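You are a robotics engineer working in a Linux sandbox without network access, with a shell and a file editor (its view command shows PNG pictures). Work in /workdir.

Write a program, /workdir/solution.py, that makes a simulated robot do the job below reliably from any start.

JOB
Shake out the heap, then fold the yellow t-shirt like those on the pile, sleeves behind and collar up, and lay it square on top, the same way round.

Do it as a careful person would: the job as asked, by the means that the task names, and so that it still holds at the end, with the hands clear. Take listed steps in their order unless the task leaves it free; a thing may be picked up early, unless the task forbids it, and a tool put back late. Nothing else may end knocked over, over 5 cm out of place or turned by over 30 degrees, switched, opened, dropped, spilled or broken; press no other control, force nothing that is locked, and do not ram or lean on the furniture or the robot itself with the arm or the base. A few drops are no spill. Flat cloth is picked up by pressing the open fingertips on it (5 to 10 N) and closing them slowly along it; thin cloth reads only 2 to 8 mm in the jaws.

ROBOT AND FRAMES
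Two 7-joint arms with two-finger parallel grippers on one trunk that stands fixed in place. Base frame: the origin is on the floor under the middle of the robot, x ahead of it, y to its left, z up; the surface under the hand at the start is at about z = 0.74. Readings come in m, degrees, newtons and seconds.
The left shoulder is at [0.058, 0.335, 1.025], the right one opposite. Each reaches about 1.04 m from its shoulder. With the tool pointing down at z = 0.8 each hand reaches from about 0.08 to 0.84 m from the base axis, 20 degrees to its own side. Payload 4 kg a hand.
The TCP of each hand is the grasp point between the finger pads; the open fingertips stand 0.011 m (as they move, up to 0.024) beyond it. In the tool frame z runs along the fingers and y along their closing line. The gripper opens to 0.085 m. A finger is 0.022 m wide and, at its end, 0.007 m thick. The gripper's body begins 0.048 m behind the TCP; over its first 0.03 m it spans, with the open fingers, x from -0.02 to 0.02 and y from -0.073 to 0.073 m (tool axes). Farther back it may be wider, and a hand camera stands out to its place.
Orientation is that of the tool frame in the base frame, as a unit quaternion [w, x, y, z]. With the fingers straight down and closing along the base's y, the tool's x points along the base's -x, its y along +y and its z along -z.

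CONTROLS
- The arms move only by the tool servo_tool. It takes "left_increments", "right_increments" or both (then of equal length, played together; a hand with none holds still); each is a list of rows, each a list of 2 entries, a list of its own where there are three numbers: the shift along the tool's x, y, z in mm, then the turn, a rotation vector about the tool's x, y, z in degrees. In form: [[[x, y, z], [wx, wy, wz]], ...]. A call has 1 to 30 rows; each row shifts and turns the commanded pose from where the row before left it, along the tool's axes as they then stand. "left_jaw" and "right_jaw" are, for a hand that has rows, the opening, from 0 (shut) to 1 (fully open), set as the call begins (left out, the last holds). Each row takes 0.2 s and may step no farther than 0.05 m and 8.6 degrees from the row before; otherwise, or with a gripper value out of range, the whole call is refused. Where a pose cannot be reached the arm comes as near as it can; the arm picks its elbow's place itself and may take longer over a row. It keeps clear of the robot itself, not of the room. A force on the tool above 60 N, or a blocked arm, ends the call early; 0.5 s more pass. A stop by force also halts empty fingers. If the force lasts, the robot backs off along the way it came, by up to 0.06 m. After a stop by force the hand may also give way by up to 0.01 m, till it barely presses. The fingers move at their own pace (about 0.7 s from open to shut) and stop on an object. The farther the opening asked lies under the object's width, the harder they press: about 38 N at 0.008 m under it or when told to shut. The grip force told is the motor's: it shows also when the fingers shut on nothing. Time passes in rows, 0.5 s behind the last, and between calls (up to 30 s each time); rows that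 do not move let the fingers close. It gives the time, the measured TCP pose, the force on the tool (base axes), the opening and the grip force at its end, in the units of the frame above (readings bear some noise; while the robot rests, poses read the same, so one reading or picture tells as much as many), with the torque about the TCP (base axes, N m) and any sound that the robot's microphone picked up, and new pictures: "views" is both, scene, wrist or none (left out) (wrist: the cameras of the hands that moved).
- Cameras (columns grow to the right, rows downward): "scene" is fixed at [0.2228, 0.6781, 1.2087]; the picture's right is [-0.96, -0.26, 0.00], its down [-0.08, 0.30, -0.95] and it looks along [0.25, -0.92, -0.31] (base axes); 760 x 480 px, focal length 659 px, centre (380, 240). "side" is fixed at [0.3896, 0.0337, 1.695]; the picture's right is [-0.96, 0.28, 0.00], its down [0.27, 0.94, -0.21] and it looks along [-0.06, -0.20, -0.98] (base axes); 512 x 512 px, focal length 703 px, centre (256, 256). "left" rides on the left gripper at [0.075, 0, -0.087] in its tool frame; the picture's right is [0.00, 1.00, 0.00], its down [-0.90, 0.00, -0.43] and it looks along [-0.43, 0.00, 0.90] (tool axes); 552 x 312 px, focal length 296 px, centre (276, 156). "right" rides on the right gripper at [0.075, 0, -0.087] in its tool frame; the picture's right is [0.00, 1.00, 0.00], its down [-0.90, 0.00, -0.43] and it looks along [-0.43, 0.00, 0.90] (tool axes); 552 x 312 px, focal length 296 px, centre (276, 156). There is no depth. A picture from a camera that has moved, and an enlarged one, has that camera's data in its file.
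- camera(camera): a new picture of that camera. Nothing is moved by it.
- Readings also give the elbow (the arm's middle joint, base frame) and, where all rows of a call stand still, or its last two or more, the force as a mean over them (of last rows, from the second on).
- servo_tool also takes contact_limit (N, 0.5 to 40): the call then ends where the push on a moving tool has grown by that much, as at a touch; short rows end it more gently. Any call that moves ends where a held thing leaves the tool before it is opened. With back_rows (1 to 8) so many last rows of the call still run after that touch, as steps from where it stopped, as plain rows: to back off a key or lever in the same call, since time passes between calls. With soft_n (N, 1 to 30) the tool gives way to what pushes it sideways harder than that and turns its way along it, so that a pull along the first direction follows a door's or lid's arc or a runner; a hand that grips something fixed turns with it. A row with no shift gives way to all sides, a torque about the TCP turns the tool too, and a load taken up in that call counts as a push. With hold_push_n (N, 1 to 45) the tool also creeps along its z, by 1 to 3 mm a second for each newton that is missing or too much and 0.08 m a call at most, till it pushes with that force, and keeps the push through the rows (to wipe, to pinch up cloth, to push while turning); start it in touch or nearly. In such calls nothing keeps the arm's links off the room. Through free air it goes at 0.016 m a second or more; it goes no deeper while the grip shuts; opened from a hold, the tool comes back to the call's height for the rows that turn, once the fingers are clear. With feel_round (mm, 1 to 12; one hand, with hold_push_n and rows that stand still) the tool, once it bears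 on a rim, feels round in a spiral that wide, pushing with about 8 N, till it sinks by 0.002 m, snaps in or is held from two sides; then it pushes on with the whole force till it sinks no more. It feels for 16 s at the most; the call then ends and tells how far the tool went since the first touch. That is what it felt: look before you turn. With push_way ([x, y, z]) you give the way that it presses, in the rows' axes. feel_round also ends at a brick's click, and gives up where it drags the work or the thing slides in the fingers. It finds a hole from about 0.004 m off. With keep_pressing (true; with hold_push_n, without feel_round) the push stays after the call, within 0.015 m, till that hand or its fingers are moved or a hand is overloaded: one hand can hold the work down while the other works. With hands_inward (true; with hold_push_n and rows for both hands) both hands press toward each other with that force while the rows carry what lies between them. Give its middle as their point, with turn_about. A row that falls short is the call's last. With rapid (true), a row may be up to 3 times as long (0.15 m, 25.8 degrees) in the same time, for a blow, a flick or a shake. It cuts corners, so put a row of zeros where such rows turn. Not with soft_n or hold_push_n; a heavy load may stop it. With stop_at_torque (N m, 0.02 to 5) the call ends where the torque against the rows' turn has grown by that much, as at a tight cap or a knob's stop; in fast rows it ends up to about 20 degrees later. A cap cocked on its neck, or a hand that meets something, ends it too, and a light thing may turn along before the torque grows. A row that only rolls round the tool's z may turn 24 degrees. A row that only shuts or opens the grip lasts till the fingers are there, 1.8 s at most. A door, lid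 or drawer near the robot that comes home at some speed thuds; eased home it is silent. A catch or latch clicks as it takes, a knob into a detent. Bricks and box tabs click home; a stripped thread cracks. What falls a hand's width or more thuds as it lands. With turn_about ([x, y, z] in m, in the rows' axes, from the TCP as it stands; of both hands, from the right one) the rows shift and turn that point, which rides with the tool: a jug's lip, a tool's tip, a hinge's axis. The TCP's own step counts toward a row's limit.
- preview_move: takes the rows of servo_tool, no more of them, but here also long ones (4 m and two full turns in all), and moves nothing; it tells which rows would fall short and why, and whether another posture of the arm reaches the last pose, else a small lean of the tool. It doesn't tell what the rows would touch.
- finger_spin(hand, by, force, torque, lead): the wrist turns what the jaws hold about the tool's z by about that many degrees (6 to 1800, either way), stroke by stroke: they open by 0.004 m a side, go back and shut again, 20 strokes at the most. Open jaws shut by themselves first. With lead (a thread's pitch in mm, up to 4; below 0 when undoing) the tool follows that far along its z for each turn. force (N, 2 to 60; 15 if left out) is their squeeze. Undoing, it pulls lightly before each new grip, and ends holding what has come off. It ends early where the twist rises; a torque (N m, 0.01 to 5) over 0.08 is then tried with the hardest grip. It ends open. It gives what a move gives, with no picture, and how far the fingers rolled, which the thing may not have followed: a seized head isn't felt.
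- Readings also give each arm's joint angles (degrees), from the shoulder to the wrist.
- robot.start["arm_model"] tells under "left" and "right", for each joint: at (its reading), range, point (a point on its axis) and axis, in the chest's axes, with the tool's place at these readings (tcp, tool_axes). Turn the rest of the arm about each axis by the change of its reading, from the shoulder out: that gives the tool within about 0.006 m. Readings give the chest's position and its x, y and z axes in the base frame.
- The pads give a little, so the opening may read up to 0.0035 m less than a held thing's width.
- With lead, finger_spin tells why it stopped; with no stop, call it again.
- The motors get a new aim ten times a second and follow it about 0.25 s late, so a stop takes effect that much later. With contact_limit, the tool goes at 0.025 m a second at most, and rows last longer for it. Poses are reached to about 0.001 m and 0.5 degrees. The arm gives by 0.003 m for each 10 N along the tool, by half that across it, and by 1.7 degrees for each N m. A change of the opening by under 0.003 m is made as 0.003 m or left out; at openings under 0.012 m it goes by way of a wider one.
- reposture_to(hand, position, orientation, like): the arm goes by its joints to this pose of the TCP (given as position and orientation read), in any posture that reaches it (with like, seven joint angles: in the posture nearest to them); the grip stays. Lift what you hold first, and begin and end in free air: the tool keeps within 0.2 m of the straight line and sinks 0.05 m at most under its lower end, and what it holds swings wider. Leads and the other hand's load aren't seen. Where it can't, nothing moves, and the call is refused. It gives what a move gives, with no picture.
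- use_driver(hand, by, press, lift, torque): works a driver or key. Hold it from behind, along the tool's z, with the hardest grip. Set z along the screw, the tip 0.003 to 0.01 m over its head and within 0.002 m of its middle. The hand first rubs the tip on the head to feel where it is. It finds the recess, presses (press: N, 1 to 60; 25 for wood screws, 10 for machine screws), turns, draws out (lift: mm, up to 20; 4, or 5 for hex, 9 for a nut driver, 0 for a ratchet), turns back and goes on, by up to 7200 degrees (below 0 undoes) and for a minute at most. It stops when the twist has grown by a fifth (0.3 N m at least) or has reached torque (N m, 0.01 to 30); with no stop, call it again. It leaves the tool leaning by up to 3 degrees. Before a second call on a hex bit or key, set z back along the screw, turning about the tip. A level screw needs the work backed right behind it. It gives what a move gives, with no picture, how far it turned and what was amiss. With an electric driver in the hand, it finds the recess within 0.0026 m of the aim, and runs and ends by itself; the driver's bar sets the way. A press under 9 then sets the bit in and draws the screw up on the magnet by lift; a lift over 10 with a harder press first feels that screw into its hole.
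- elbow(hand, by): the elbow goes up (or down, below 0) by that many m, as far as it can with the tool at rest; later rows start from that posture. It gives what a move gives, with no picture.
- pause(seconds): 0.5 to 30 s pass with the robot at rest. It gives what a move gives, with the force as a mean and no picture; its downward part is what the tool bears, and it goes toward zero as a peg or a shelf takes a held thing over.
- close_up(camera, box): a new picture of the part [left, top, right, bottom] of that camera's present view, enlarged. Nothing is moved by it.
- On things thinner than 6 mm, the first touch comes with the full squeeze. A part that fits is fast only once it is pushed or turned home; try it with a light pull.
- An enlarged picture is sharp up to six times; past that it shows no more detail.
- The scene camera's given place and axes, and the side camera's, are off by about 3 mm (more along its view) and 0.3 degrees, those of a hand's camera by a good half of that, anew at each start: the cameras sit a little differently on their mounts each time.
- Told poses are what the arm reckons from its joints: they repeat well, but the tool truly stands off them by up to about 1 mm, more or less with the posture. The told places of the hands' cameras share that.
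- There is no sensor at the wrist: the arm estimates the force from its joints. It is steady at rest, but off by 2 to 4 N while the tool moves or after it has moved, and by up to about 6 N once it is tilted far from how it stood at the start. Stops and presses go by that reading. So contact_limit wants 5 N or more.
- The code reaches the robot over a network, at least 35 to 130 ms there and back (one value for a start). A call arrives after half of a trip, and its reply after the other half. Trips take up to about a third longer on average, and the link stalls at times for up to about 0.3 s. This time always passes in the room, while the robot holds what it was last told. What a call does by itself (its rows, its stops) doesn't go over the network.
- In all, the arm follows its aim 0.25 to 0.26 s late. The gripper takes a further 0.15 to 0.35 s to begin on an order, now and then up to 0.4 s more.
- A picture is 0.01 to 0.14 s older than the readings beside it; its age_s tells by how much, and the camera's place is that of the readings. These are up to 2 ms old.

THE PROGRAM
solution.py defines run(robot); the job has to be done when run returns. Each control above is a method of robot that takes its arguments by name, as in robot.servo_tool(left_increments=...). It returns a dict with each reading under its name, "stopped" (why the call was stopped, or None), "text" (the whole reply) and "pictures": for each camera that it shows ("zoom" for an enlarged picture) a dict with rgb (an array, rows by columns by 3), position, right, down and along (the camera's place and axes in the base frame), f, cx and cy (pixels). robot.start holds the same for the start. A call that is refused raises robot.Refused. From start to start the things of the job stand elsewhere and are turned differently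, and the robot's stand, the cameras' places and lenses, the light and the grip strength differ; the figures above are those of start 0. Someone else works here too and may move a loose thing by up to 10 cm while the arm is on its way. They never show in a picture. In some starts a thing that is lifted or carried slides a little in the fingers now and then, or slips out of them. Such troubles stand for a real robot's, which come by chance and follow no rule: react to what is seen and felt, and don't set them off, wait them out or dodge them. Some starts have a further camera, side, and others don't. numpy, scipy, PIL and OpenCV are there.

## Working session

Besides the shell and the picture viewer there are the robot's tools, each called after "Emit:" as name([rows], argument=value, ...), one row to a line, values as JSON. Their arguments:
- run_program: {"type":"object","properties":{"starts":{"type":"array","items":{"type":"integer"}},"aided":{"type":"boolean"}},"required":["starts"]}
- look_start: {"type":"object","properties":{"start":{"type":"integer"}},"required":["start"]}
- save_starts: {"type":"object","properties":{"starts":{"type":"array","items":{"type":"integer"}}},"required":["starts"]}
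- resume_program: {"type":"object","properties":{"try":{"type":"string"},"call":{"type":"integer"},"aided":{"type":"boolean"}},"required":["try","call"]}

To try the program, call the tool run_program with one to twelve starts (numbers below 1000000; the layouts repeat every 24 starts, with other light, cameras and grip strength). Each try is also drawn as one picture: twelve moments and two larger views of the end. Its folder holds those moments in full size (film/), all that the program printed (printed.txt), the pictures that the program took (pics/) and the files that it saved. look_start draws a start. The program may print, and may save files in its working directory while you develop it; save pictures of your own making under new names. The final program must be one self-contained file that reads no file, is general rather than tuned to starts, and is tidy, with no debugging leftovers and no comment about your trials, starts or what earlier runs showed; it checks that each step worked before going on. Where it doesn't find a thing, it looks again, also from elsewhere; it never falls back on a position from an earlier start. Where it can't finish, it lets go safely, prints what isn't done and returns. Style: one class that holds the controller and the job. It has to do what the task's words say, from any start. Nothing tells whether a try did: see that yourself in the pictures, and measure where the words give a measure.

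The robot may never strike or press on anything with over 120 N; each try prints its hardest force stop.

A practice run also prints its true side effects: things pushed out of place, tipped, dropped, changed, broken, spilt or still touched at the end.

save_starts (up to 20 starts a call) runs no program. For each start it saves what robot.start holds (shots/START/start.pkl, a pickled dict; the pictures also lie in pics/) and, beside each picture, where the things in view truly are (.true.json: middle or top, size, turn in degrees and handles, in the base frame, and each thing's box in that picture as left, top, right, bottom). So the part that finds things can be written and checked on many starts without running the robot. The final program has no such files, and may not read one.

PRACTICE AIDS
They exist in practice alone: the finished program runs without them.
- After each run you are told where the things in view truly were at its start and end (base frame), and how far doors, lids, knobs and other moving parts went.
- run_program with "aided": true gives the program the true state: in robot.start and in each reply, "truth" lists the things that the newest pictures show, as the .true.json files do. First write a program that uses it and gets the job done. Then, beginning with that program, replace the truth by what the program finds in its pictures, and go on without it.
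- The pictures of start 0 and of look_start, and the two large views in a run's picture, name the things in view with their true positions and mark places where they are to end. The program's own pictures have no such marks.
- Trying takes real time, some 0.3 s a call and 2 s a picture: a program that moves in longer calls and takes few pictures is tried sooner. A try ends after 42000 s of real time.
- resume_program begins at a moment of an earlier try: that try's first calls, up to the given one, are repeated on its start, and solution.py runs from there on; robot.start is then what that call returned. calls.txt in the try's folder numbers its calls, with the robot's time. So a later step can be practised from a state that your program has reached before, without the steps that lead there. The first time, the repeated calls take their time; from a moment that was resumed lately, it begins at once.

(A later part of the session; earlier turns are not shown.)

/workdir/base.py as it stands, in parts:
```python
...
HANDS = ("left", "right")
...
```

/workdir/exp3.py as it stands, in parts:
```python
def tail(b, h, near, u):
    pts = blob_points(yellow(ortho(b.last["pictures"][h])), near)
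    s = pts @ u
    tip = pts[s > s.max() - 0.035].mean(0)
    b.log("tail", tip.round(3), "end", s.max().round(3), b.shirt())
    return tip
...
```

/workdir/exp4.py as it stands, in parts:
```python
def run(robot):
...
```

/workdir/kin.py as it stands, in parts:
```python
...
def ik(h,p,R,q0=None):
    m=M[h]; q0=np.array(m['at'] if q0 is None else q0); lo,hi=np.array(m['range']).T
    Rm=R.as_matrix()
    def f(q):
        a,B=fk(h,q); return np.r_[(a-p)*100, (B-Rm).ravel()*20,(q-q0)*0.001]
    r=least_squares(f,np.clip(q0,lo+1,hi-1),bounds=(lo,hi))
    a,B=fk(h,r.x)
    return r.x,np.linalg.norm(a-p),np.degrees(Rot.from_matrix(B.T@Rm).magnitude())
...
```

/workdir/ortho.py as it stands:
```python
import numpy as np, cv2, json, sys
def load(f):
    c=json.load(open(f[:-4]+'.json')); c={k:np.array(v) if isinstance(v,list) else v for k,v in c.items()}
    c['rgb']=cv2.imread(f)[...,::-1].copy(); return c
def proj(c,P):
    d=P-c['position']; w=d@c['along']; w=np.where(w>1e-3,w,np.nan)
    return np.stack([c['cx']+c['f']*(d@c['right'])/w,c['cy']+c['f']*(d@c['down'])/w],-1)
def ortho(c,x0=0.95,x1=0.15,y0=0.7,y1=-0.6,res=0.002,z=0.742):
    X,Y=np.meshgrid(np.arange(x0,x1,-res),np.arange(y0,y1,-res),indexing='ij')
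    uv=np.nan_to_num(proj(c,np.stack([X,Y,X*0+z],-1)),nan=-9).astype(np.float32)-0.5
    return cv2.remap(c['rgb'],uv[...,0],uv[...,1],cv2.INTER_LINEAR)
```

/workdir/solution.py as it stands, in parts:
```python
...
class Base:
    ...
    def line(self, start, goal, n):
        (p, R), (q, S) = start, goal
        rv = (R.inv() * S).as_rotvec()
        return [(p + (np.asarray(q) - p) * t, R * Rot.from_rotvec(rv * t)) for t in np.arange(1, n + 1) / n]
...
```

View /workdir/v/m.png

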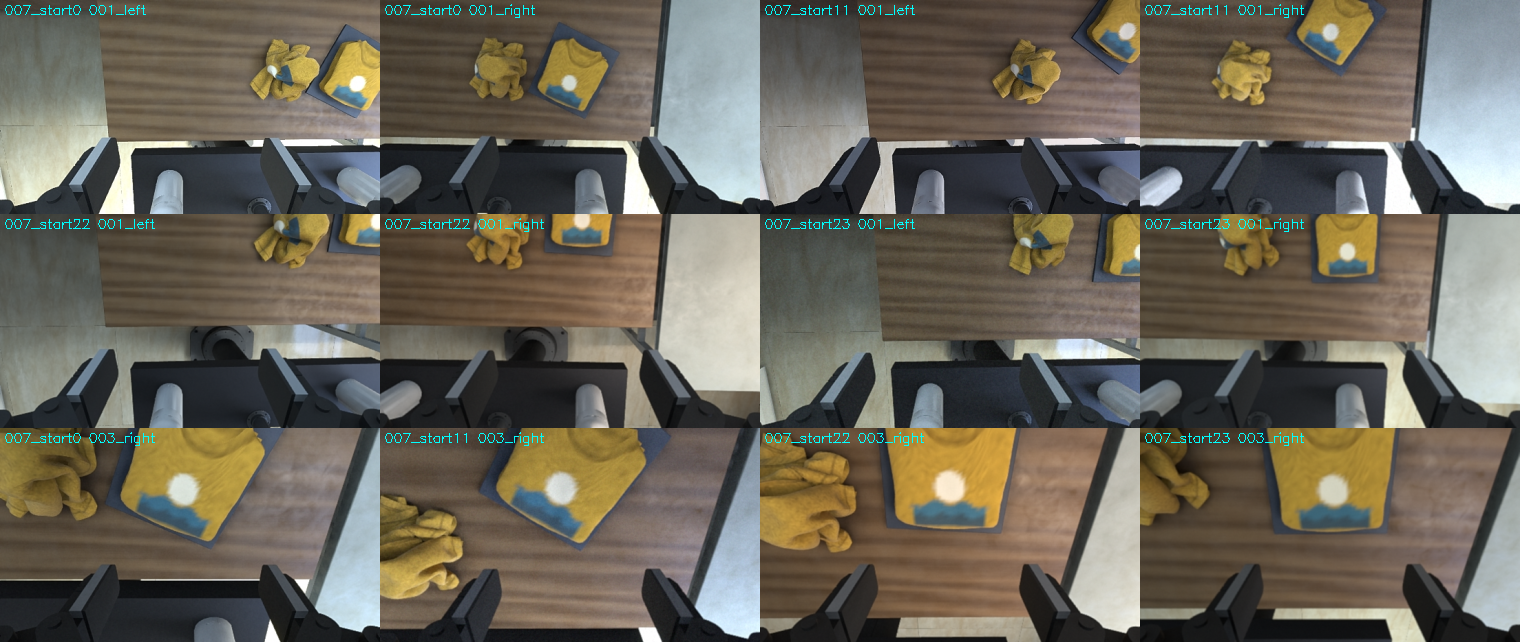

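```bash
cd /workdir; mkdir -p src; cat > src/a_head.py <<'EOF'
"""Shake out a heaped t-shirt, fold it like the ones on the pile and lay it on top."""
import cv2
import numpy as np
from scipy import ndimage, optimize
from scipy.spatial.transform import Rotation

LEFT, RIGHT = HANDS = ("left", "right")
SIDE = {LEFT: 1.0, RIGHT: -1.0}
SHOULDER = {hand: np.array([0.058, 0.335 * SIDE[hand], 1.025]) for hand in HANDS}
UPPER_ARM, FOREARM, HAND_LENGTH = 0.421, 0.314, 0.310
ELBOW_UP = [0, 3, -8, 57, 0, 100, -8]
FINGERS_DOWN = Rotation.from_quat([0, 1, 0, 0])

TABLE_Z = 0.74
TIP = 0.024                 # shut fingertips beyond the TCP
CELL = 0.002                # cell size of the maps seen from above
MAP_X, MAP_Y = np.meshgrid(np.arange(1.06, 0.12, -CELL), np.arange(1.0, -0.9, -CELL), indexing="ij")
MAP = np.stack([MAP_X, MAP_Y], -1)


class Setback(Exception):
    """A step did not come off; the shirt has to be looked at anew."""


class GiveUp(Exception):
    """The job cannot be finished."""


def unit(v):
    v = np.asarray(v, float)
    return v / (np.linalg.norm(v) + 1e-12)


def across(v):
    """The plane vector v turned a quarter turn to the left."""
    return np.array([-v[1], v[0]])


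def heading(v):
    return float(np.degrees(np.arctan2(v[1], v[0])))


def direction(degrees):
    return np.array([np.cos(np.radians(degrees)), np.sin(np.radians(degrees))])


def above(xy, height):
    """The TCP position that has the shut fingertips so high over a point of the table."""
    return np.array([xy[0], xy[1], TABLE_Z + TIP + height])


def disc(radius):
    size = 2 * int(round(radius / CELL)) + 1
    return cv2.getStructuringElement(cv2.MORPH_ELLIPSE, (size, size))


def morph(mask, operation, radius):
    return cv2.morphologyEx(mask.astype(np.uint8), operation, disc(radius)) > 0


def blobs(mask, least_area):
    """The connected parts of a map mask, largest first."""
    count, labels, stats, _ = cv2.connectedComponentsWithStats(mask.astype(np.uint8))
    order = sorted(range(1, count), key=lambda i: -stats[i, cv2.CC_STAT_AREA])
    return [labels == i for i in order if stats[i, cv2.CC_STAT_AREA] * CELL ** 2 >= least_area]


def area(mask):
    return float(mask.sum()) * CELL ** 2


def cell_of(xy):
    """Row and column of plane points in the maps."""
    return (MAP[0, 0] - np.asarray(xy)) / CELL


def outline(mask):
    contours, _ = cv2.findContours(mask.astype(np.uint8), cv2.RETR_EXTERNAL, cv2.CHAIN_APPROX_NONE)
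    cells = max(contours, key=len)[:, 0]
    return MAP[cells[:, 1], cells[:, 0]]


class Folder:
    """The controller of the two arms and the job that they do."""

    def __init__(self, robot):
        self.robot = robot
        self.reading = robot.start
        self.aim = {}
        self.yaw = {hand: 180.0 * SIDE[hand] for hand in HANDS}
        self.holding = set()
        self.take_measured_poses(HANDS)

EOF
cat > src/b_motion.py <<'EOF'
    # ------------------------------------------------------------------ moving the arms

    def take_measured_poses(self, hands):
        for hand in hands:
            w, x, y, z = self.reading[hand + "_orientation"]
            self.aim[hand] = (np.array(self.reading[hand + "_position"]), Rotation.from_quat([x, y, z, w]))

    @staticmethod
    def lean(hand, position):
        """The least outward lean (radians) with which the hand comfortably reaches a position."""
        offset = np.asarray(position) - SHOULDER[hand]
        leans = np.radians(np.arange(0.0, 85.0, 0.2))
        out = np.hypot(*offset[:2]) - HAND_LENGTH * np.sin(leans)
        up = offset[2] + HAND_LENGTH * np.cos(leans)
        span = np.hypot(out, up)
        bend = np.arccos(np.clip((span ** 2 + FOREARM ** 2 - UPPER_ARM ** 2) / (2 * span * FOREARM), -1, 1))
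        wrist = np.arctan2(up, out) - bend + np.pi / 2 - leans
        strain = np.maximum(span - 0.718, 0) + 0.1 * np.maximum(wrist - np.radians(106), 0)
        return leans[np.argmin(strain)]

    def attitude(self, hand, position, yaw, tilt=(0, 0)):
        """Fingers down, turned by yaw; their tips lean by the plane vector tilt (degrees), more where reach needs it."""
        outward = unit((np.asarray(position) - SHOULDER[hand])[:2])
        tilt = np.radians(tilt)
        needed = self.lean(hand, position)
        if needed > 0:
            tilt = tilt + outward * max(needed - max(tilt @ outward, 0), 0)
        return Rotation.from_rotvec([tilt[1], -tilt[0], 0]) * Rotation.from_euler("z", yaw, degrees=True) * FINGERS_DOWN

    def send(self, poses, jaws=None, **options):
        """Play one pose a row for each hand. Returns whether all rows were run."""
        count = len(next(iter(poses.values())))
        for first in range(0, count, 30):
            arguments = {key: value for key, value in options.items() if key != "views" or first + 30 >= count}
            for hand, sequence in poses.items():
                rows = []
                for position, rotation in sequence[first:first + 30]:
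                    last_position, last_rotation = self.aim[hand]
                    back = last_rotation.inv()
                    rows.append([(1000 * back.apply(position - last_position)).tolist(),
                                 (back * rotation).as_rotvec(degrees=True).tolist()])
                    self.aim[hand] = (position, rotation)
                arguments[hand + "_increments"] = rows
                if jaws and hand in jaws:
                    arguments[hand + "_jaw"] = float(jaws[hand])
            self.reading = self.robot.servo_tool(**arguments)
            astray = max(np.linalg.norm(self.reading[hand + "_position"] - self.aim[hand][0]) for hand in poses)
            cut_short = self.reading["stopped"] or astray > 0.02 or any("out of reach" in key for key in self.reading)
            if cut_short or "hold_push_n" in options:
                self.take_measured_poses(poses)
            if cut_short:
                return False
        return True

    def stand(self, hands, rows, jaws=None, **options):
        return self.send({hand: [self.aim[hand]] * rows for hand in hands}, jaws, **options)

    def travel(self, routes, step=0.045, jaws=None, **options):
        """Move the hands together through their stations, each (position, yaw or None[, tilt])."""
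        rapid = step > 0.05
        most_turn = np.radians(16.0 if rapid else 8.5)
        poses = {hand: [self.aim[hand]] for hand in routes}
        for stations in zip(*routes.values()):
            legs = {}
            for hand, (position, yaw, *tilt) in zip(routes, stations):
                start, rotation = poses[hand][-1]
                yaw = self.yaw[hand] if yaw is None else yaw
                legs[hand] = (start, np.asarray(position, float), self.yaw[hand], yaw, np.array(tilt[0] if tilt else (0, 0), float),
                              (rotation * self.attitude(hand, start, self.yaw[hand]).inv()).as_rotvec())
                self.yaw[hand] = yaw
            count = max(1, *(int(np.ceil(np.linalg.norm(leg[1] - leg[0]) / step - 1e-6)) for leg in legs.values()))
            while True:
                rows = {hand: [self.pose_on_leg(hand, leg, (i + 1) / count) for i in range(count)] for hand, leg in legs.items()}
                turn = max((a[1].inv() * b[1]).magnitude()
                           for hand in routes for a, b in zip(poses[hand][-1:] + rows[hand], rows[hand]))
                if turn <= most_turn:
                    break
                count += 1
            for hand in routes:
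                poses[hand] += rows[hand]
        if rapid:
            options["rapid"] = True
        return self.send({hand: sequence[1:] for hand, sequence in poses.items()}, jaws, **options)

    def pose_on_leg(self, hand, leg, share):
        start, end, first_yaw, last_yaw, tilt, deviation = leg
        position = start + (end - start) * share
        rotation = self.attitude(hand, position, first_yaw + (last_yaw - first_yaw) * share, tilt * share)
        return position, Rotation.from_rotvec(deviation * (1 - share)) * rotation

    def reposture(self, hand, position, tilt):
        """Bring the arm into its elbow-up posture, with the wrist in the middle of its range."""
        self.yaw[hand] = 180.0 * SIDE[hand]
        x, y, z, w = self.attitude(hand, position, self.yaw[hand], tilt).as_quat()
        self.reading = self.robot.reposture_to(hand=hand, position=[float(v) for v in position],
                                               orientation=[w, x, y, z], like=ELBOW_UP)
        self.take_measured_poses([hand])

    def yaw_for(self, hand, closing, camera_toward=None):
        """A yaw within the wrist's range that closes the fingers along a plane vector."""
        middle = 180.0 * SIDE[hand] + heading(self.aim[hand][0] - SHOULDER[hand]) * 0 - 15.0 * SIDE[hand]
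        choices = [heading(closing) - 90 + 180 * k for k in range(-3, 4)]
        choices = [yaw for yaw in choices if abs(yaw - middle) <= 135]
        if camera_toward is None:
            return min(choices, key=lambda yaw: abs(yaw - middle))
        return min(choices, key=lambda yaw: direction(yaw) @ camera_toward)

    # ------------------------------------------------------------------ handling cloth

    def width(self, hand):
        return self.reading[hand + "_width"]

    def check_hold(self):
        if any(self.width(hand) < 0.0005 for hand in self.holding):
            raise Setback("the cloth is not in the fingers")

    def carry(self, routes, step=0.045, **options):
        """Travel with cloth in the fingers."""
        arrived = self.travel(routes, step, **options)
        self.check_hold()
        if not arrived:
            raise Setback("a move with the cloth was cut short")

    def pinch(self, grips, opening=0.05, push=7.0):
        """Press the open fingertips on the cloth and shut them; grips gives each hand's (point, yaw)."""
        jaws = {hand: opening / 0.085 for hand in grips}
        self.travel({hand: [(above(point, 0.12), yaw), (above(point, 0.05), yaw)]
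                     for hand, (point, yaw) in grips.items()}, 0.1, jaws)
        self.travel({hand: [(above(point, 0.012), yaw), (above(point, 0.004), yaw)] for hand, (point, yaw) in grips.items()}, 0.02)
        self.stand(grips, 3, hold_push_n=push)
        self.stand(grips, 2, dict.fromkeys(grips, 0.0), hold_push_n=push)
        self.holding |= set(grips)
        self.check_hold()

    def let_go(self, opening=0.04):
        hands = sorted(self.holding)
        self.holding = set()
        if hands:
            self.stand(hands, 2, dict.fromkeys(hands, opening / 0.085))
            self.travel({hand: [(self.aim[hand][0] + [0, 0, 0.12], None)] for hand in hands})

    def shake(self, depth=0.07, times=2):
        strokes = {hand: [(self.aim[hand][0] - [0, 0, depth], self.aim[hand][1]), self.aim[hand]] * times
                   for hand in sorted(self.holding)}
        self.send(strokes, rapid=True)
        self.check_hold()

    def stretch(self, most, slack=0.004):
        """Draw the two hands apart until the cloth between them is taut. Returns their distance."""
        left, right = self.aim[LEFT][0], self.aim[RIGHT][0]
        apart = unit(left - right)
        way = max(most - np.linalg.norm(left - right), 0.002) / 2
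        self.travel({LEFT: [(left + apart * way, None)], RIGHT: [(right - apart * way, None)]}, 0.005, contact_limit=5.0)
        self.check_hold()
        return np.linalg.norm(self.aim[LEFT][0] - self.aim[RIGHT][0]) - 2 * slack

EOF
cat > src/c_vision.py <<'EOF'
    # ------------------------------------------------------------------ seeing

    @staticmethod
    def from_above(picture, z):
        """A hand camera's picture as a map of the plane at height z, and where that map is valid."""
        offset = np.dstack([MAP, np.full(MAP_X.shape, z)]) - picture["position"]
        depth = np.maximum(offset @ picture["along"], 1e-3)
        u, v = offset @ picture["right"] / depth, offset @ picture["down"] / depth
        column, row = picture["cx"] + picture["f"] * u - 0.5, picture["cy"] + picture["f"] * v - 0.5
        rows, columns = picture["rgb"].shape[:2]
        seen = (column >= 0) & (column <= columns - 1) & (row >= 0) & (row <= rows - 1)
        seen &= ~((v > 0.135) & (abs(u) > 0.32) & (abs(u) < 0.48 + 1.45 * (v - 0.135)))
        image = cv2.remap(picture["rgb"], column.astype(np.float32), row.astype(np.float32), cv2.INTER_LINEAR)
        return image, seen

    def classify(self, picture, z=TABLE_Z + 0.004):
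        """Maps of the wood, the yellow cloth and the blue and white of the print."""
        image, seen = self.from_above(picture, z)
        log = np.log(cv2.GaussianBlur(image.astype(np.float32), (0, 0), 0.7) + 2)
        warm, yellowness, light = log[..., 0] - log[..., 1], log[..., 1] - log[..., 2], log[..., 1]
        cloth = seen & (yellowness > 0.6) & (light > np.log(30))
        if area(cloth) < 0.002:
            raise Setback("no cloth in view")
        around = seen & morph(cloth, cv2.MORPH_DILATE, 0.08) & ~morph(cloth, cv2.MORPH_DILATE, 0.02) & (yellowness > 0.08)
        wood_warm, wood_yellowness, wood_light = (np.median(channel[around]) for channel in (warm, yellowness, light))
        warm, yellowness, light = warm - wood_warm, yellowness - wood_yellowness, light - wood_light
        maps = {
            "yellow": (yellowness > 0.55 * np.median(yellowness[cloth])) & (light > -1.3),
            "blue": (warm < -0.3) & (yellowness < 0),
            "white": (light > 0.42) & (warm < -0.04) & (yellowness < 0.2),
            "wood": (abs(warm) < 0.085) & (yellowness > -0.12) & (yellowness < 0.25),
        }
        return {"seen": seen, "image": image, "light": light, **{name: mask & seen for name, mask in maps.items()}}

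    def look_pose(self, hand, y):
        """From here the hand camera sees the table's whole depth."""
        y = np.clip(y, SHOULDER[hand][1] - 0.22, SHOULDER[hand][1] + 0.22)
        return np.array([max(self.near + 0.1, 0.33), y, 1.34]), 180.0 * SIDE[hand], (29, 0)

    def survey(self):
        """Find the table, the pile and the free room beside it."""
        for hand in HANDS:
            self.reposture(hand, [0.42, 0.28 * SIDE[hand], 1.33], (35, 0))
        self.stand(HANDS, 1, dict.fromkeys(HANDS, 1.0), views="wrist")
        views = [self.classify(self.reading["pictures"][hand]) for hand in HANDS]
        self.find_table(views)

    def find_table(self, views):
        seen = views[0]["seen"] | views[1]["seen"]
        yellow = views[0]["yellow"] | views[1]["yellow"]
        top = views[0]["wood"] | views[1]["wood"] | yellow
        known = seen & (top | ~morph(yellow, cv2.MORPH_DILATE, 0.06))
        row, column = np.median(np.argwhere(morph(yellow, cv2.MORPH_OPEN, 0.01)), axis=0).astype(int)

        def extent(window, axis, middle):
            share = (top & window).sum(axis) / np.maximum((known & window).sum(axis), 1)
            gaps = np.flatnonzero(ndimage.median_filter(share, 5) < 0.5)
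            return gaps[gaps < middle].max(initial=0), gaps[gaps > middle].min(initial=len(share) - 1)

        far, near = extent(abs(MAP_Y - MAP_Y[row, column]) < 0.4, 1, row)
        self.far, self.near = MAP_X[far, 0], MAP_X[near, 0]
        left, right = extent((MAP_X > self.near + 0.02) & (MAP_X < self.far - 0.1), 0, column)
        self.left_end, self.right_end = MAP_Y[0, left], MAP_Y[0, right]
        self.on_table = (MAP_X > self.near) & (MAP_X < self.far) & (MAP_Y > self.right_end) & (MAP_Y < self.left_end)

EOF
cat > src/z_dev.py <<'EOF'

import time, pickle, json
class Dev(Folder):
    def __init__(self, robot):
        self.t0 = time.time(); self.k = 0; self.truths = {}
        self.logf = open("log.txt", "w")
        self.reading = robot.start
        outer = self
        class Spy:
            start = robot.start; Refused = robot.Refused; n = 0
            def __getattr__(s, name):
                def call(**kw):
                    r = getattr(robot, name)(**kw); s.n += 1
                    for t in r.get("truth") or []: outer.truths[t["name"]] = t
                    odd = {k: v for k, v in r.items() if not k.startswith(("left_", "right_", "chest", "left joints", "right joints")) and k not in ("text", "clock", "pictures", "truth") and v is not None and "times" not in k}
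                    if "clock" in r:
                        f = lambda v, n=3: " ".join(f"{x:.{n}f}" for x in v)
                        outer.log(f"#{s.n} {name} rows={len(kw.get('left_increments') or kw.get('right_increments') or [])}", {k: v for k, v in kw.items() if "incr" not in k and k not in ("position", "orientation", "like")}, *[f"| {h[0]} {f(r[h+'_position'],4)} F {f(r[h+'_contact_force'],1)} w {r[h+'_width']*1000:.1f}" for h in HANDS if h + "_increments" in kw], odd or "", clock=r["clock"])
                    return r
                return call
        super().__init__(Spy())
    def log(self, *a, clock=None):
        print(f"[{time.time()-self.t0:5.0f} {clock or self.reading.get('clock', 0):5.1f}]", *a, file=self.logf, flush=True)
    def note(self, *a):
        self.log("NOTE", *[np.round(x, 3) if isinstance(x, (np.ndarray, float)) else x for x in a])
    def keep(self, name, **things):
        self.k += 1
        state = {k: v for k, v in vars(self).items() if k not in ("robot", "logf", "reading", "on_table", "aim", "t0")}
        pickle.dump(dict(state=state, call=self.robot.n, **things), open(f"k{self.k:02d}_{name}.pkl", "wb"))
    def show(self, name, view, mask=None, points=(), lines=()):
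        self.k += 1
        img = cv2.resize(view["image"][..., ::-1], None, fx=2, fy=2, interpolation=cv2.INTER_CUBIC)
        px = lambda p: tuple((cell_of(p[:2])[::-1] * 2 + 0.5).round().astype(int).tolist())
        cv2.imwrite(f"r{self.k:02d}_{name}.png", self.crop(img))
        if mask is not None:
            cs, _ = cv2.findContours(mask.astype(np.uint8), cv2.RETR_LIST, cv2.CHAIN_APPROX_NONE)
            cv2.drawContours(img, [c * 2 for c in cs], -1, (255, 0, 255), 1)
        for l in lines: cv2.polylines(img, [np.array([px(p) for p in l])], True, (0, 255, 0), 1)
        for p in points: cv2.circle(img, px(p), 6, (0, 0, 255), 2)
        t = self.truths.get("yellow t-shirt")
        if t:
            for p, s in zip(t["own_corners"] + [t["neck"]], "HhSsN"): cv2.putText(img, s, px(np.array(p) + [-0.006, 0.006, 0]), 0, 0.6, (255, 255, 0), 2)
            self.log("TRUTH", name, {k: v for k, v in t.items() if k not in ("name", "corners")})
        cv2.imwrite(f"s{self.k:02d}_{name}.png", self.crop(img))
    def crop(self, img):
        r0, c0 = (cell_of([self.far + 0.02, self.left_end + 0.02]) * 2).astype(int).clip(0)
        r1, c1 = (cell_of([self.near - 0.02, getattr(self, "crop_y", self.left_end - 0.78)]) * 2).astype(int)
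        return img[r0:r1, c0:c1]
EOF
cat > t1.py <<'EOF'
import sys, glob, pickle, numpy as np, cv2
from ortho import load
exec(open('src/a_head.py').read()+open('src/b_motion.py').read()+open('src/c_vision.py').read())
class R: start=pickle.load(open('shots/0/start.pkl','rb'))
ims=[]
for s in [0,11,21,22,23,20,19,15,10]:
    F=Folder(R)
    vs=[F.classify(load(f'runs/007_start{s}/pics/001_{h}.png')) for h in HANDS]
    F.find_table(vs); print(s,np.round([F.near,F.far,F.right_end,F.left_end],3))
    for v in vs:
        im=v['image'][...,::-1]//2
        for k,c in dict(wood=(0,60,0),yellow=(0,100,100),blue=(127,0,0),white=(127,127,127)).items(): im[v[k]]+=np.array(c,np.uint8)
        ims.append(cv2.resize(im[100:],None,fx=0.4,fy=0.4))
cv2.imwrite('v/m.png',np.vstack([np.hstack(ims[r:r+4]) for r in range(0,16,4)]))
EOF
python3 t1.py
```

```text
0 [ 0.214  0.668 -0.51   0.532]
11 [ 0.214  0.666 -0.532  0.534]
21 [ 0.216  0.666 -0.532  0.532]
22 [ 0.312  0.664 -0.536  0.536]
23 [ 0.264  0.664 -0.578  0.486]
20 [ 0.26   0.666 -0.486  0.584]
19 [ 0.358  0.664 -0.482  0.584]
15 [ 0.258  0.666 -0.484  0.576]
10 [ 0.264  0.668 -0.482  0.582]
```

View /workdir/v/m.png

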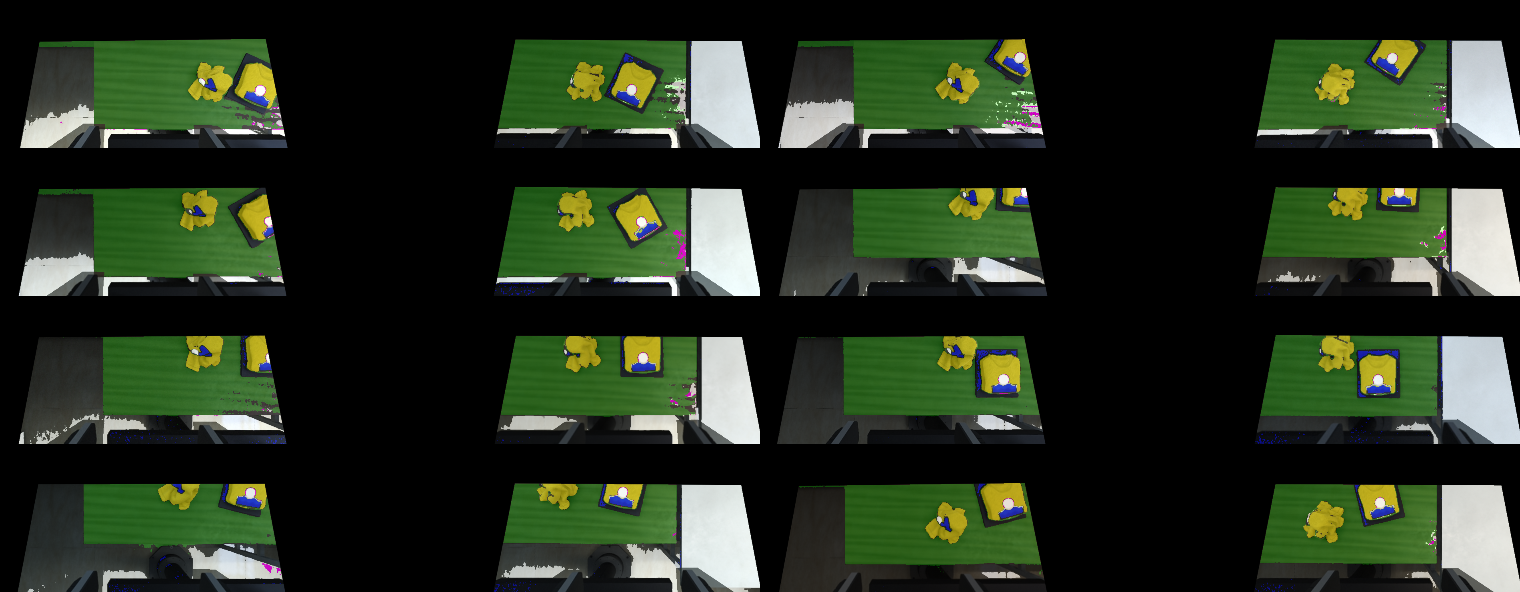

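```bash
cd /workdir; python3 - <<'EOF'
s=open('src/c_vision.py').read()
s=s.replace("(MAP_X < self.far - 0.1)","(MAP_X < self.near + 0.28)")
s=s.replace("""        self.find_table(views)
""","""        self.find_table(views)
        pictures = [self.reading["pictures"][hand] for hand in HANDS]
        self.measure_pile(pictures[1])
""")
s+='''    def find_sun(self, picture, z):
        """The round white spot of the print on the pile, as a point of the plane at height z."""
        view = self.classify(picture, z)
        board = ~view["wood"] & ~view["yellow"] & ~view["white"] & view["seen"] & (view["light"] < 0.1)
        best, best_score = None, 0.15
        for spot in blobs(morph(view["white"] & self.on_table, cv2.MORPH_OPEN, 0.008), 0.0008):
            middle = MAP[spot].mean(0)
            distance = np.linalg.norm(MAP - middle, axis=-1)
            radius = np.sqrt(area(spot) / np.pi)
            roundness = spot[distance < radius].mean()
            cloth = (view["yellow"] | view["blue"])[(distance > radius + 0.008) & (distance < 0.06)].mean()
            score = roundness ** 4 * cloth ** 2 * min(4 * board[(distance > 0.1) & (distance < 0.14)].mean(), 1)
            if score > best_score:
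                best, best_score = middle, score
        if best is None:
            raise Setback("the pile is not in view")
        return best, view

    def measure_pile(self, overview):
        """Look straight down on the pile for its place, turn, size and height."""
        z = TABLE_Z + 0.05
        rough, _ = self.find_sun(overview, z)
        self.travel({RIGHT: [(np.array([rough[0] - 0.1, rough[1], 1.13]), -180.0, (18, 0))]}, 0.1, {RIGHT: 1.0})
        self.stand([RIGHT], 1, views="wrist")
        picture = self.reading["pictures"][RIGHT]
        sun, _ = self.find_sun(picture, z)
        slopes = [(point - shot["position"][:2]) / (z - shot["position"][2]) for point, shot in ((rough, overview), (sun, picture))]
        parallax = slopes[0] - slopes[1]
        if np.linalg.norm(parallax) > 0.15:
            z += (sun - rough) @ parallax / (parallax @ parallax)
        sun, view = self.find_sun(picture, z)
        around = np.linalg.norm(MAP - sun, axis=-1)
        up = unit(sun - MAP[morph(view["blue"], cv2.MORPH_OPEN, 0.008) & (around < 0.07)].mean(0))
        view = self.classify(picture, z - 0.01)
        print_parts = (view["blue"] & (abs((MAP - sun) @ across(up)) < 0.07) & (around < 0.1) & (view["light"] > -0.3)) | (around < 0.04)
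        shirt = ndimage.binary_fill_holes(morph(view["yellow"] | print_parts, cv2.MORPH_CLOSE, 0.004))
        shirt = blobs(morph(shirt & (around < 0.19), cv2.MORPH_OPEN, 0.02), 0.01)[0]
        self.pile = {**self.fit_rectangle(shirt, up), "top": z}
        reach = abs(self.pile["up"][1]) * self.pile["length"] / 2 + abs(self.pile["up"][0]) * self.pile["width"] / 2
        self.free_from = self.pile["middle"][1] + reach + 0.025
        return view, shirt

    @staticmethod
    def fit_rectangle(mask, up):
        """The rectangle that the outline of a folded shirt follows; up is roughly the way to its collar."""
        points, middle = outline(mask), MAP[mask].mean(0)
        for _ in range(4):
            along, aside = (points - middle) @ up, (points - middle) @ across(up)
            flanks = [(abs(along) < 0.06) & (aside * sign > 0) for sign in (1, -1)]
            ends = [(abs(aside) < 0.065) & (along * sign > 0) for sign in (1, -1)]
            slants = [np.polyfit(along[side], aside[side], 1)[0] for side in flanks]
            slants.append(-np.polyfit(aside[ends[1]], along[ends[1]], 1)[0])
            left, right = (np.median(aside[side]) for side in flanks)
            top, bottom = np.percentile(along[ends[0]], 80), np.median(along[ends[1]])
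            middle = middle + up * (top + bottom) / 2 + across(up) * (left + right) / 2
            up = unit(up + across(up) * np.mean(slants))
        return {"middle": middle, "up": up, "length": top - bottom, "width": left - right}

    def pile_zone(self, margin):
        offset = MAP - self.pile["middle"]
        return ((abs(offset @ self.pile["up"]) < self.pile["length"] / 2 + margin)
                & (abs(offset @ across(self.pile["up"])) < self.pile["width"] / 2 + margin))

    def work_middle(self):
        """The sideways middle of the room in which the shirt is spread."""
        low, high = self.free_from + 0.29, self.left_end - 0.29
        return float(np.clip(0.0, low, high)) if low < high else (low + high) / 2

    def look(self, y=None):
        """See the shirt from above, with the other hand out of the way."""
        y = self.work_middle() if y is None else y
        hand, other = (LEFT, RIGHT) if y > 0 else (RIGHT, LEFT)
        aside = np.array([0.4, SIDE[other] * max(0.3, 0.42 + SIDE[other] * y), 1.1])
        self.travel({hand: [self.look_pose(hand, y)], other: [(aside, 180.0 * SIDE[other])]}, 0.12, dict.fromkeys(HANDS, 1.0))
        self.stand([hand], 1, views="wrist")
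        self.eye = hand
        return self.find_shirt(self.reading["pictures"][hand])

    def find_shirt(self, picture):
        view = self.classify(picture)
        camera, top = picture["position"], self.pile["top"]
        shift = (self.pile["middle"] - camera[:2]) * (top - TABLE_Z) / (camera[2] - top)
        pile = self.pile_zone(0.024)
        pile |= ndimage.shift(self.pile_zone(0.016), -shift / CELL, order=0)
        room = morph(self.on_table, cv2.MORPH_DILATE, 0.02) & ~pile
        yellow = morph(view["yellow"] & room, cv2.MORPH_OPEN, 0.002)
        inner = morph(self.on_table, cv2.MORPH_ERODE, 0.006) & ~morph(pile, cv2.MORPH_DILATE, 0.016)
        printed = morph((view["blue"] | view["white"]) & inner, cv2.MORPH_OPEN, 0.004) & morph(yellow, cv2.MORPH_CLOSE, 0.07)
        parts = blobs(ndimage.binary_fill_holes(morph(yellow | printed, cv2.MORPH_CLOSE, 0.004)), 0.008)
        if not parts:
            raise Setback("the shirt is not in view")
        view["shirt"] = parts[0]
        view["blue"] &= parts[0]
        view["white"] &= parts[0]
        return view

    @staticmethod
    def tip(mask, way, depth=0.035):
        """Where to pinch the part of a mask that reaches farthest along a direction."""
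        end = mask & (MAP @ way > (MAP[mask] @ way).max() - depth)
        return MAP[max(blobs(end, 0), key=lambda part: (MAP[part] @ way).max())].mean(0)

'''
open('src/c_vision.py','w').write(s)
EOF
cat > src/d_job.py <<'EOF'
    # ------------------------------------------------------------------ shaking out

    def nearest_hand(self, point, favoured):
        """The favoured hand, unless it would have to lean to reach the point."""
        return min(HANDS, key=lambda hand: self.lean(hand, above(point, 0)) - 0.05 * (hand == favoured))

    def trail(self, point, way):
        """Lift the shirt by one point, shake it and lay it out in a line. Returns the line's direction, held end first."""
        middle = self.work_middle()
        hand = self.nearest_hand(point, LEFT if middle > 0 else RIGHT)
        if middle > 0.35:
            hand = LEFT
        self.pinch({hand: (point, self.yaw_for(hand, across(way)))})
        x = self.near + 0.22
        start, end = np.array([x, middle - 0.27 * SIDE[hand]]), np.array([x, middle + 0.26 * SIDE[hand]])
        self.carry({hand: [(above(point, 0.2), None), (above(start, 0.55), None)]}, 0.07)
        self.shake()
        self.carry({hand: [(above(end - [0, 0.04 * SIDE[hand]], 0.05), None), (above(end, 0.012), None)]}, 0.06)
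        self.let_go()
        return unit(start - end)

    def spread(self, grips, least, most):
        """Lift the shirt by two points, draw it taut, shake it and lay it down toward the robot."""
        self.pinch({hand: (point, self.yaw_for(hand, closing)) for hand, (point, closing) in grips.items()})
        middle = self.work_middle()
        far, near = self.far - 0.12, self.near + 0.06
        self.carry({hand: [(above(grips[hand][0], 0.2), None), (above([far, middle + SIDE[hand] * least / 2], 0.43), 180.0 * SIDE[hand] + 90 * np.sign(self.yaw[hand] - 180.0 * SIDE[hand]))]
                    for hand in HANDS}, 0.07)
        span = self.stretch(most)
        self.note("span", span)
        self.carry({hand: [(above([far, middle + SIDE[hand] * span / 2], 0.43), None)] for hand in HANDS})
        self.shake()
        self.robot.camera(camera="scene")
        self.carry({hand: [(above([near + 0.05, middle + SIDE[hand] * span / 2], 0.04), None),
                           (above([near, middle + SIDE[hand] * span / 2], 0.012), None)] for hand in HANDS}, 0.06)
        ends = {hand: self.aim[hand][0][:2] for hand in HANDS}
        self.let_go()
        return ends

    def shake_out(self):
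        view = self.look(self.pile["middle"][1] + 0.3)
        shirt = view["shirt"]
        rim = outline(shirt & ~self.pile_zone(0.07))
        way = unit(max(rim - MAP[shirt].mean(0), key=np.linalg.norm))
        point = self.tip(shirt & ~self.pile_zone(0.07), way, 0.03)
        self.show("heap", view, shirt, [point])
        way = self.trail(point, way)
        view = self.look()
        point = self.tip(view["shirt"], way)
        self.show("trail1", view, view["shirt"], [point])
        self.keep("trail1")
        way = self.trail(point, way)
        view = self.look()
        ends = {hand: self.tip(view["shirt"], np.array([0, SIDE[hand]])) for hand in HANDS}
        self.show("trail2", view, view["shirt"], ends.values())
        self.keep("trail2")
        length = np.linalg.norm(ends[LEFT] - ends[RIGHT])
        self.note("length", length)
        ends = self.spread({hand: (ends[hand], np.array([1.0, 0])) for hand in HANDS}, length - 0.03, length + 0.08)
        view = self.look()
        shirt = view["shirt"]
        tail = self.tip(shirt, np.array([1.0, 0]))
        self.show("spread1", view, shirt, [tail])
        self.keep("spread1")
        keep = max(HANDS, key=lambda hand: np.linalg.norm(ends[hand] - tail))
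        other = LEFT if keep == RIGHT else RIGHT
        kept = self.tip(shirt & (np.linalg.norm(MAP - ends[keep], axis=-1) < 0.08), np.array([0, SIDE[keep]]))
        self.spread({keep: (kept, np.array([1.0, 0])), other: (tail, np.array([0, 1.0]))}, 0.36, 0.56)
        view = self.look()
        self.show("spread2", view, view["shirt"])
        self.keep("spread2")

    def work(self):
        self.survey()
        self.note(self.near, self.far, self.right_end, self.left_end, self.pile, heading(self.pile["up"]), self.free_from, self.work_middle(), self.truths.get("folded yellow t-shirt"))
        self.shake_out()

EOF
cat > src/y_run.py <<'EOF'

def run(robot):
    d = Dev(robot)
    try:
        d.work()
    except Exception:
        import traceback
        d.log(traceback.format_exc()); print(traceback.format_exc()[-300:])
EOF
cat > mk.sh <<'EOF'
cd /workdir; cat src/a_head.py src/b_motion.py src/c_vision.py src/d_job.py src/z_dev.py ${1:-src/y_run.py} > solution.py; python3 -m py_compile solution.py; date
EOF
sh mk.sh
cat > mock.py <<'EOF'
"""kinematic smoke test: static picture of the table, no physics"""
import sys, os, pickle, numpy as np, cv2
from scipy.spatial.transform import Rotation as Rot
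from ortho import load, proj
import kin
class Mock:
    class Refused(Exception): pass
    def __init__(s, pics):
        s.start=pickle.load(open('/workdir/shots/0/start.pkl','rb')); s.pics=pics; s.clock=0
        s.pose={h:(np.array(s.start[h+'_position']),Rot.from_quat(np.roll(s.start[h+'_orientation'],-1))) for h in('left','right')}
        s.q={h:np.array(s.start[h+'_joint angles']) for h in s.pose}; s.w=dict(left=.085,right=.085); s.check=True
    def render(s,h):
        p,R=s.pose[h]; c=dict(position=p+R.apply([.075,0,-.087]),right=R.apply([0,1,0]),down=R.apply([-.902,0,-.431]),along=R.apply([-.431,0,.902]),f=296.,cx=276.,cy=156.)
        u,v=np.meshgrid(np.arange(552)+.5,np.arange(312)+.5); d=c['along']+((u-276)/296)[...,None]*c['right']+((v-156)/296)[...,None]*c['down']
        P=c['position']+d*((0.76-c['position'][2])/np.minimum(d[...,2],-1e-3))[...,None]
        out=np.full((312,552,3),120,np.uint8)
        for q in s.pics:
            uv=np.nan_to_num(proj(q,P),nan=-9).astype(np.float32); o=cv2.remap(q['rgb'],uv[...,0],uv[...,1],1,borderMode=cv2.BORDER_REPLICATE); ok=(uv[...,0]>0)&(uv[...,0]<552)&(uv[...,1]>0)&(uv[...,1]<230); out[ok]=o[ok]
        c['rgb']=out; return c
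    def reply(s,hs=()):
        r=dict(stopped=None,text='',clock=s.clock,pictures={h:s.render(h) for h in hs})
        for h,(p,R) in s.pose.items(): r.update({h+'_position':p.tolist(),h+'_orientation':np.roll(R.as_quat(),1).tolist(),h+'_width':s.w[h],h+'_contact_force':[0,0,0]})
        return r
    def servo_tool(s,**k):
        hs=[h for h in s.pose if h+'_increments' in k]; m=3 if k.get('rapid') else 1
        assert len({len(k[h+'_increments']) for h in hs})==1
        for h in hs:
            assert 1<=len(k[h+'_increments'])<=30
            p,R=s.pose[h]
            for d,w in k[h+'_increments']:
                assert np.linalg.norm(d)<=50*m and np.linalg.norm(w)<=8.6*m,(d,w)
                p=p+R.apply(np.array(d)/1000); R=R*Rot.from_rotvec(w,degrees=True)
                if s.check:
                    s.q[h],e,a=kin.ik(h,p,R,s.q[h])
                    if e>.003 or a>1: print('IK',h,p.round(3),round(e,3),round(a,1),s.q[h].round())
            s.pose[h]=(p,R)
            if h+'_jaw' in k: assert 0<=k[h+'_jaw']<=1; s.w[h]=max(.085*k[h+'_jaw'],.003)
        s.clock+=.2*len(k[hs[0]+'_increments'])+.6
        return s.reply(hs if k.get('views') else ())
    def reposture_to(s,hand,position,orientation,like):
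        s.pose[hand]=(np.array(position),Rot.from_quat(np.roll(orientation,-1))); s.q[hand]=kin.ik(hand,*s.pose[hand],like)[0]; return s.reply()
    def camera(s,camera): return dict(pictures={camera:s.render(camera if camera in s.pose else 'left')})
    def close_up(s,camera,box): return dict(pictures={'zoom':s.render(camera)})
    def pause(s,seconds): return s.reply()
if __name__=='__main__':
    m=Mock([load(f) for f in sys.argv[1:]])
    import solution
    os.makedirs('/tmp/mock',exist_ok=True); os.chdir('/tmp/mock'); solution.run(m); print('clock',m.clock)
EOF
time python3 mock.py runs/007_start0/pics/001_left.png runs/007_start0/pics/001_right.png | tail -30; grep NOTE /tmp/mock/log.txt | cut -c1-400
```

```text
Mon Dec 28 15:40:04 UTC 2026
^^
    return umr_maximum(a, axis, None, out, keepdims, initial, where)
ValueError: zero-size array to reduction operation maximum which has no identity

clock 59.59999999999999
[    1   3.0] NOTE 0.22 0.664 -0.53 0.53 {'middle': array([ 0.43761565, -0.26728405]), 'up': array([ 0.90503525, -0.42533656]), 'length': np.float64(0.1707224530382225), 'width': np.float64(0.16213573733753567), 'top': 0.79} -25.172 -0.133 0.157 None
[    4  39.4] NOTE length 0.153
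[    5  50.2] NOTE span 0.225
real	0m7.127s
user	0m6.981s
sys	0m0.204s
```

Emit:
run_program(starts=[4,0,5,14,20,23], aided=true)

```text
start 4: the program ran to its end; ended at 138 s after 57 calls; force stops 0; side effects: none; picture: runs/008_start4/film.png
truly, at the start (base frame, m): yellow t-shirt middle [0.555, 0.062, 0.774], its own corners (two of the hem, then the upper outer ends) [[0.453, 0.084, 0.742], [0.535, 0.036, 0.741], [0.601, -0.024, 0.743], [0.561, 0.166, 0.741]], the middle of its top edge [0.662, 0.062, 0.751], 23% lying open; folded yellow t-shirt middle [0.566, -0.266, 0.778], turned -95.0 degrees; folded yellow t-shirt middle [0.569, -0.263, 0.758], turned -96.0 degrees; pile board middle [0.57, -0.264, 0.744], turned -95.0 degrees
truly, at the end (base frame, m): yellow t-shirt middle [0.473, 0.126, 0.748], its own corners (two of the hem, then the upper outer ends) [[0.638, -0.011, 0.742], [0.626, 0.259, 0.752], [0.415, 0.273, 0.783], [0.457, -0.056, 0.752]], the middle of its top edge [0.459, 0.135, 0.756], 62% lying open; folded yellow t-shirt middle [0.566, -0.266, 0.778], turned -95.0 degrees; folded yellow t-shirt middle [0.569, -0.263, 0.758], turned -96.0 degrees; pile board middle [0.57, -0.264, 0.744], turned -95.0 degrees

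start 0: the program ran to its end; ended at 105 s after 39 calls; force stops 0; side effects: child tee is still touched; picture: runs/008_start0/film.png
truly, at the start (base frame, m): yellow t-shirt middle [0.451, -0.044, 0.774], its own corners (two of the hem, then the upper outer ends) [[0.349, -0.066, 0.742], [0.444, -0.076, 0.741], [0.528, -0.104, 0.743], [0.415, 0.053, 0.741]], the middle of its top edge [0.549, -0.001, 0.751], 23% lying open; folded yellow t-shirt middle [0.44, -0.271, 0.778], turned -115.0 degrees; folded yellow t-shirt middle [0.439, -0.27, 0.758], turned -116.0 degrees; pile board middle [0.444, -0.271, 0.744], turned -116.0 degrees
truly, at the end (base frame, m): yellow t-shirt middle [0.353, 0.154, 0.75], its own corners (two of the hem, then the upper outer ends) [[0.275, -0.056, 0.748], [0.373, 0.105, 0.742], [0.282, 0.366, 0.764], [0.546, 0.064, 0.745]], the middle of its top edge [0.433, 0.273, 0.749], 60% lying open; folded yellow t-shirt middle [0.44, -0.271, 0.778], turned -115.0 degrees; folded yellow t-shirt middle [0.439, -0.27, 0.758], turned -116.0 degrees; pile board middle [0.444, -0.271, 0.744], turned -116.0 degrees
, None)] for hand in HANDS}, 0.06)
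                       ^^^^^^^^^^^^^^^^^^^^^^^^^^^^^^^^^^^^^^^^^^^^^^^^^^^^^^^^^^^^^^^^^^^^^^^^^^^^^^^^^^^^^^^
  File "solution.py", line 215, in carry
    raise Setback("a move with the cloth was cut short")
<run_path>.Setback: a move with the cloth was cut short

start 5: the program ran to its end; ended at 116 s after 49 calls; force stops 0; side effects: child tee is still touched; picture: runs/008_start5/film.png
truly, at the start (base frame, m): yellow t-shirt middle [0.652, -0.287, 0.774], its own corners (two of the hem, then the upper outer ends) [[0.552, -0.317, 0.742], [0.647, -0.319, 0.741], [0.733, -0.34, 0.743], [0.607, -0.194, 0.741]], the middle of its top edge [0.745, -0.235, 0.751], 22% lying open; folded yellow t-shirt middle [0.624, -0.517, 0.778], turned -77.0 degrees; folded yellow t-shirt middle [0.626, -0.51, 0.758], turned -79.0 degrees; pile board middle [0.627, -0.515, 0.744], turned -78.0 degrees
truly, at the end (base frame, m): yellow t-shirt middle [0.79, -0.215, 1.015], its own corners (two of the hem, then the upper outer ends) [[0.841, -0.2, 1.192], [0.845, -0.238, 0.92], [0.833, -0.184, 1.17], [0.837, -0.212, 0.878]], the middle of its top edge [0.808, -0.178, 0.929], 10% lying open
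lution.py", line 447, in spread
    span = self.stretch(most)
  File "solution.py", line 247, in stretch
    self.check_hold()
    ~~~~~~~~~~~~~~~^^
  File "solution.py", line 208, in check_hold
    raise Setback("the cloth is not in the fingers")
<run_path>.Setback: the cloth is not in the fingers

start 14: the program ran to its end; ended at 91 s after 34 calls; force stops 0; side effects: child tee is still touched; picture: runs/008_start14/film.png
truly, at the start (base frame, m): yellow t-shirt middle [0.655, 0.341, 0.774], its own corners (two of the hem, then the upper outer ends) [[0.554, 0.315, 0.742], [0.648, 0.309, 0.741], [0.733, 0.284, 0.743], [0.614, 0.436, 0.741]], the middle of its top edge [0.751, 0.388, 0.751], 23% lying open; folded yellow t-shirt middle [0.659, 0.026, 0.778], turned -114.0 degrees; folded yellow t-shirt middle [0.659, 0.027, 0.758], turned -116.0 degrees
truly, at the end (base frame, m): yellow t-shirt middle [0.869, 0.464, 1.128], its own corners (two of the hem, then the upper outer ends) [[0.858, 0.338, 1.159], [0.858, 0.486, 1.153], [0.83, 0.568, 1.205], [0.84, 0.302, 1.138]], the middle of its top edge [0.879, 0.43, 1.114], 21% lying open
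^^^^^^^^^^^^^^^^^^^^^^^^^^^^^^^^^^^^^^^^^^^^^^^^^^^^^^^^^^^^^
                for hand in HANDS}, 0.07)
                ^^^^^^^^^^^^^^^^^^^^^^^^^
  File "solution.py", line 215, in carry
    raise Setback("a move with the cloth was cut short")
<run_path>.Setback: a move with the cloth was cut short

start 20: the program ran to its end; ended at 140 s after 57 calls; force stops 0; side effects: none; picture: runs/008_start20/film.png
truly, at the start (base frame, m): yellow t-shirt middle [0.587, 0.012, 0.774], its own corners (two of the hem, then the upper outer ends) [[0.491, -0.028, 0.742], [0.585, -0.021, 0.741], [0.673, -0.033, 0.743], [0.533, 0.101, 0.741]], the middle of its top edge [0.674, 0.073, 0.751], 23% lying open; folded yellow t-shirt middle [0.472, -0.19, 0.778], turned -89.0 degrees; folded yellow t-shirt middle [0.476, -0.187, 0.758], turned -90.0 degrees; pile board middle [0.476, -0.188, 0.744], turned -89.0 degrees
truly, at the end (base frame, m): yellow t-shirt middle [0.396, 0.228, 0.752], its own corners (two of the hem, then the upper outer ends) [[0.327, 0.374, 0.748], [0.503, 0.387, 0.742], [0.505, 0.12, 0.741], [0.325, 0.159, 0.753]], the middle of its top edge [0.345, 0.106, 0.742], 58% lying open; folded yellow t-shirt middle [0.472, -0.19, 0.778], turned -89.0 degrees; folded yellow t-shirt middle [0.476, -0.187, 0.758], turned -90.0 degrees; pile board middle [0.476, -0.188, 0.744], turned -89.0 degrees

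start 23: the program ran to its end; ended at 36 s after 12 calls; force stops 0; side effects: child tee is still touched; picture: runs/008_start23/film.png
truly, at the start (base frame, m): yellow t-shirt middle [0.59, -0.011, 0.774], its own corners (two of the hem, then the upper outer ends) [[0.505, -0.07, 0.742], [0.596, -0.043, 0.741], [0.684, -0.036, 0.743], [0.519, 0.064, 0.741]], the middle of its top edge [0.663, 0.067, 0.751], 23% lying open; folded yellow t-shirt middle [0.574, -0.309, 0.778], turned -89.0 degrees; folded yellow t-shirt middle [0.578, -0.306, 0.758], turned -90.0 degrees; pile board middle [0.577, -0.307, 0.744], turned -90.0 degrees
truly, at the end (base frame, m): yellow t-shirt middle [0.511, -0.163, 1.043], its own corners (two of the hem, then the upper outer ends) [[0.514, -0.074, 1.01], [0.472, -0.208, 0.854], [0.5, -0.147, 0.856], [0.495, -0.148, 1.219]], the middle of its top edge [0.543, -0.124, 1.044], 13% lying open
ove(point, 0.2), None), (above(start, 0.55), None)]}, 0.07)
    ~~~~~~~~~~^^^^^^^^^^^^^^^^^^^^^^^^^^^^^^^^^^^^^^^^^^^^^^^^^^^^^^^^^^^^^^^^^^^^^^^
  File "solution.py", line 215, in carry
    raise Setback("a move with the cloth was cut short")
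<run_path>.Setback: a move with the cloth was cut short
```

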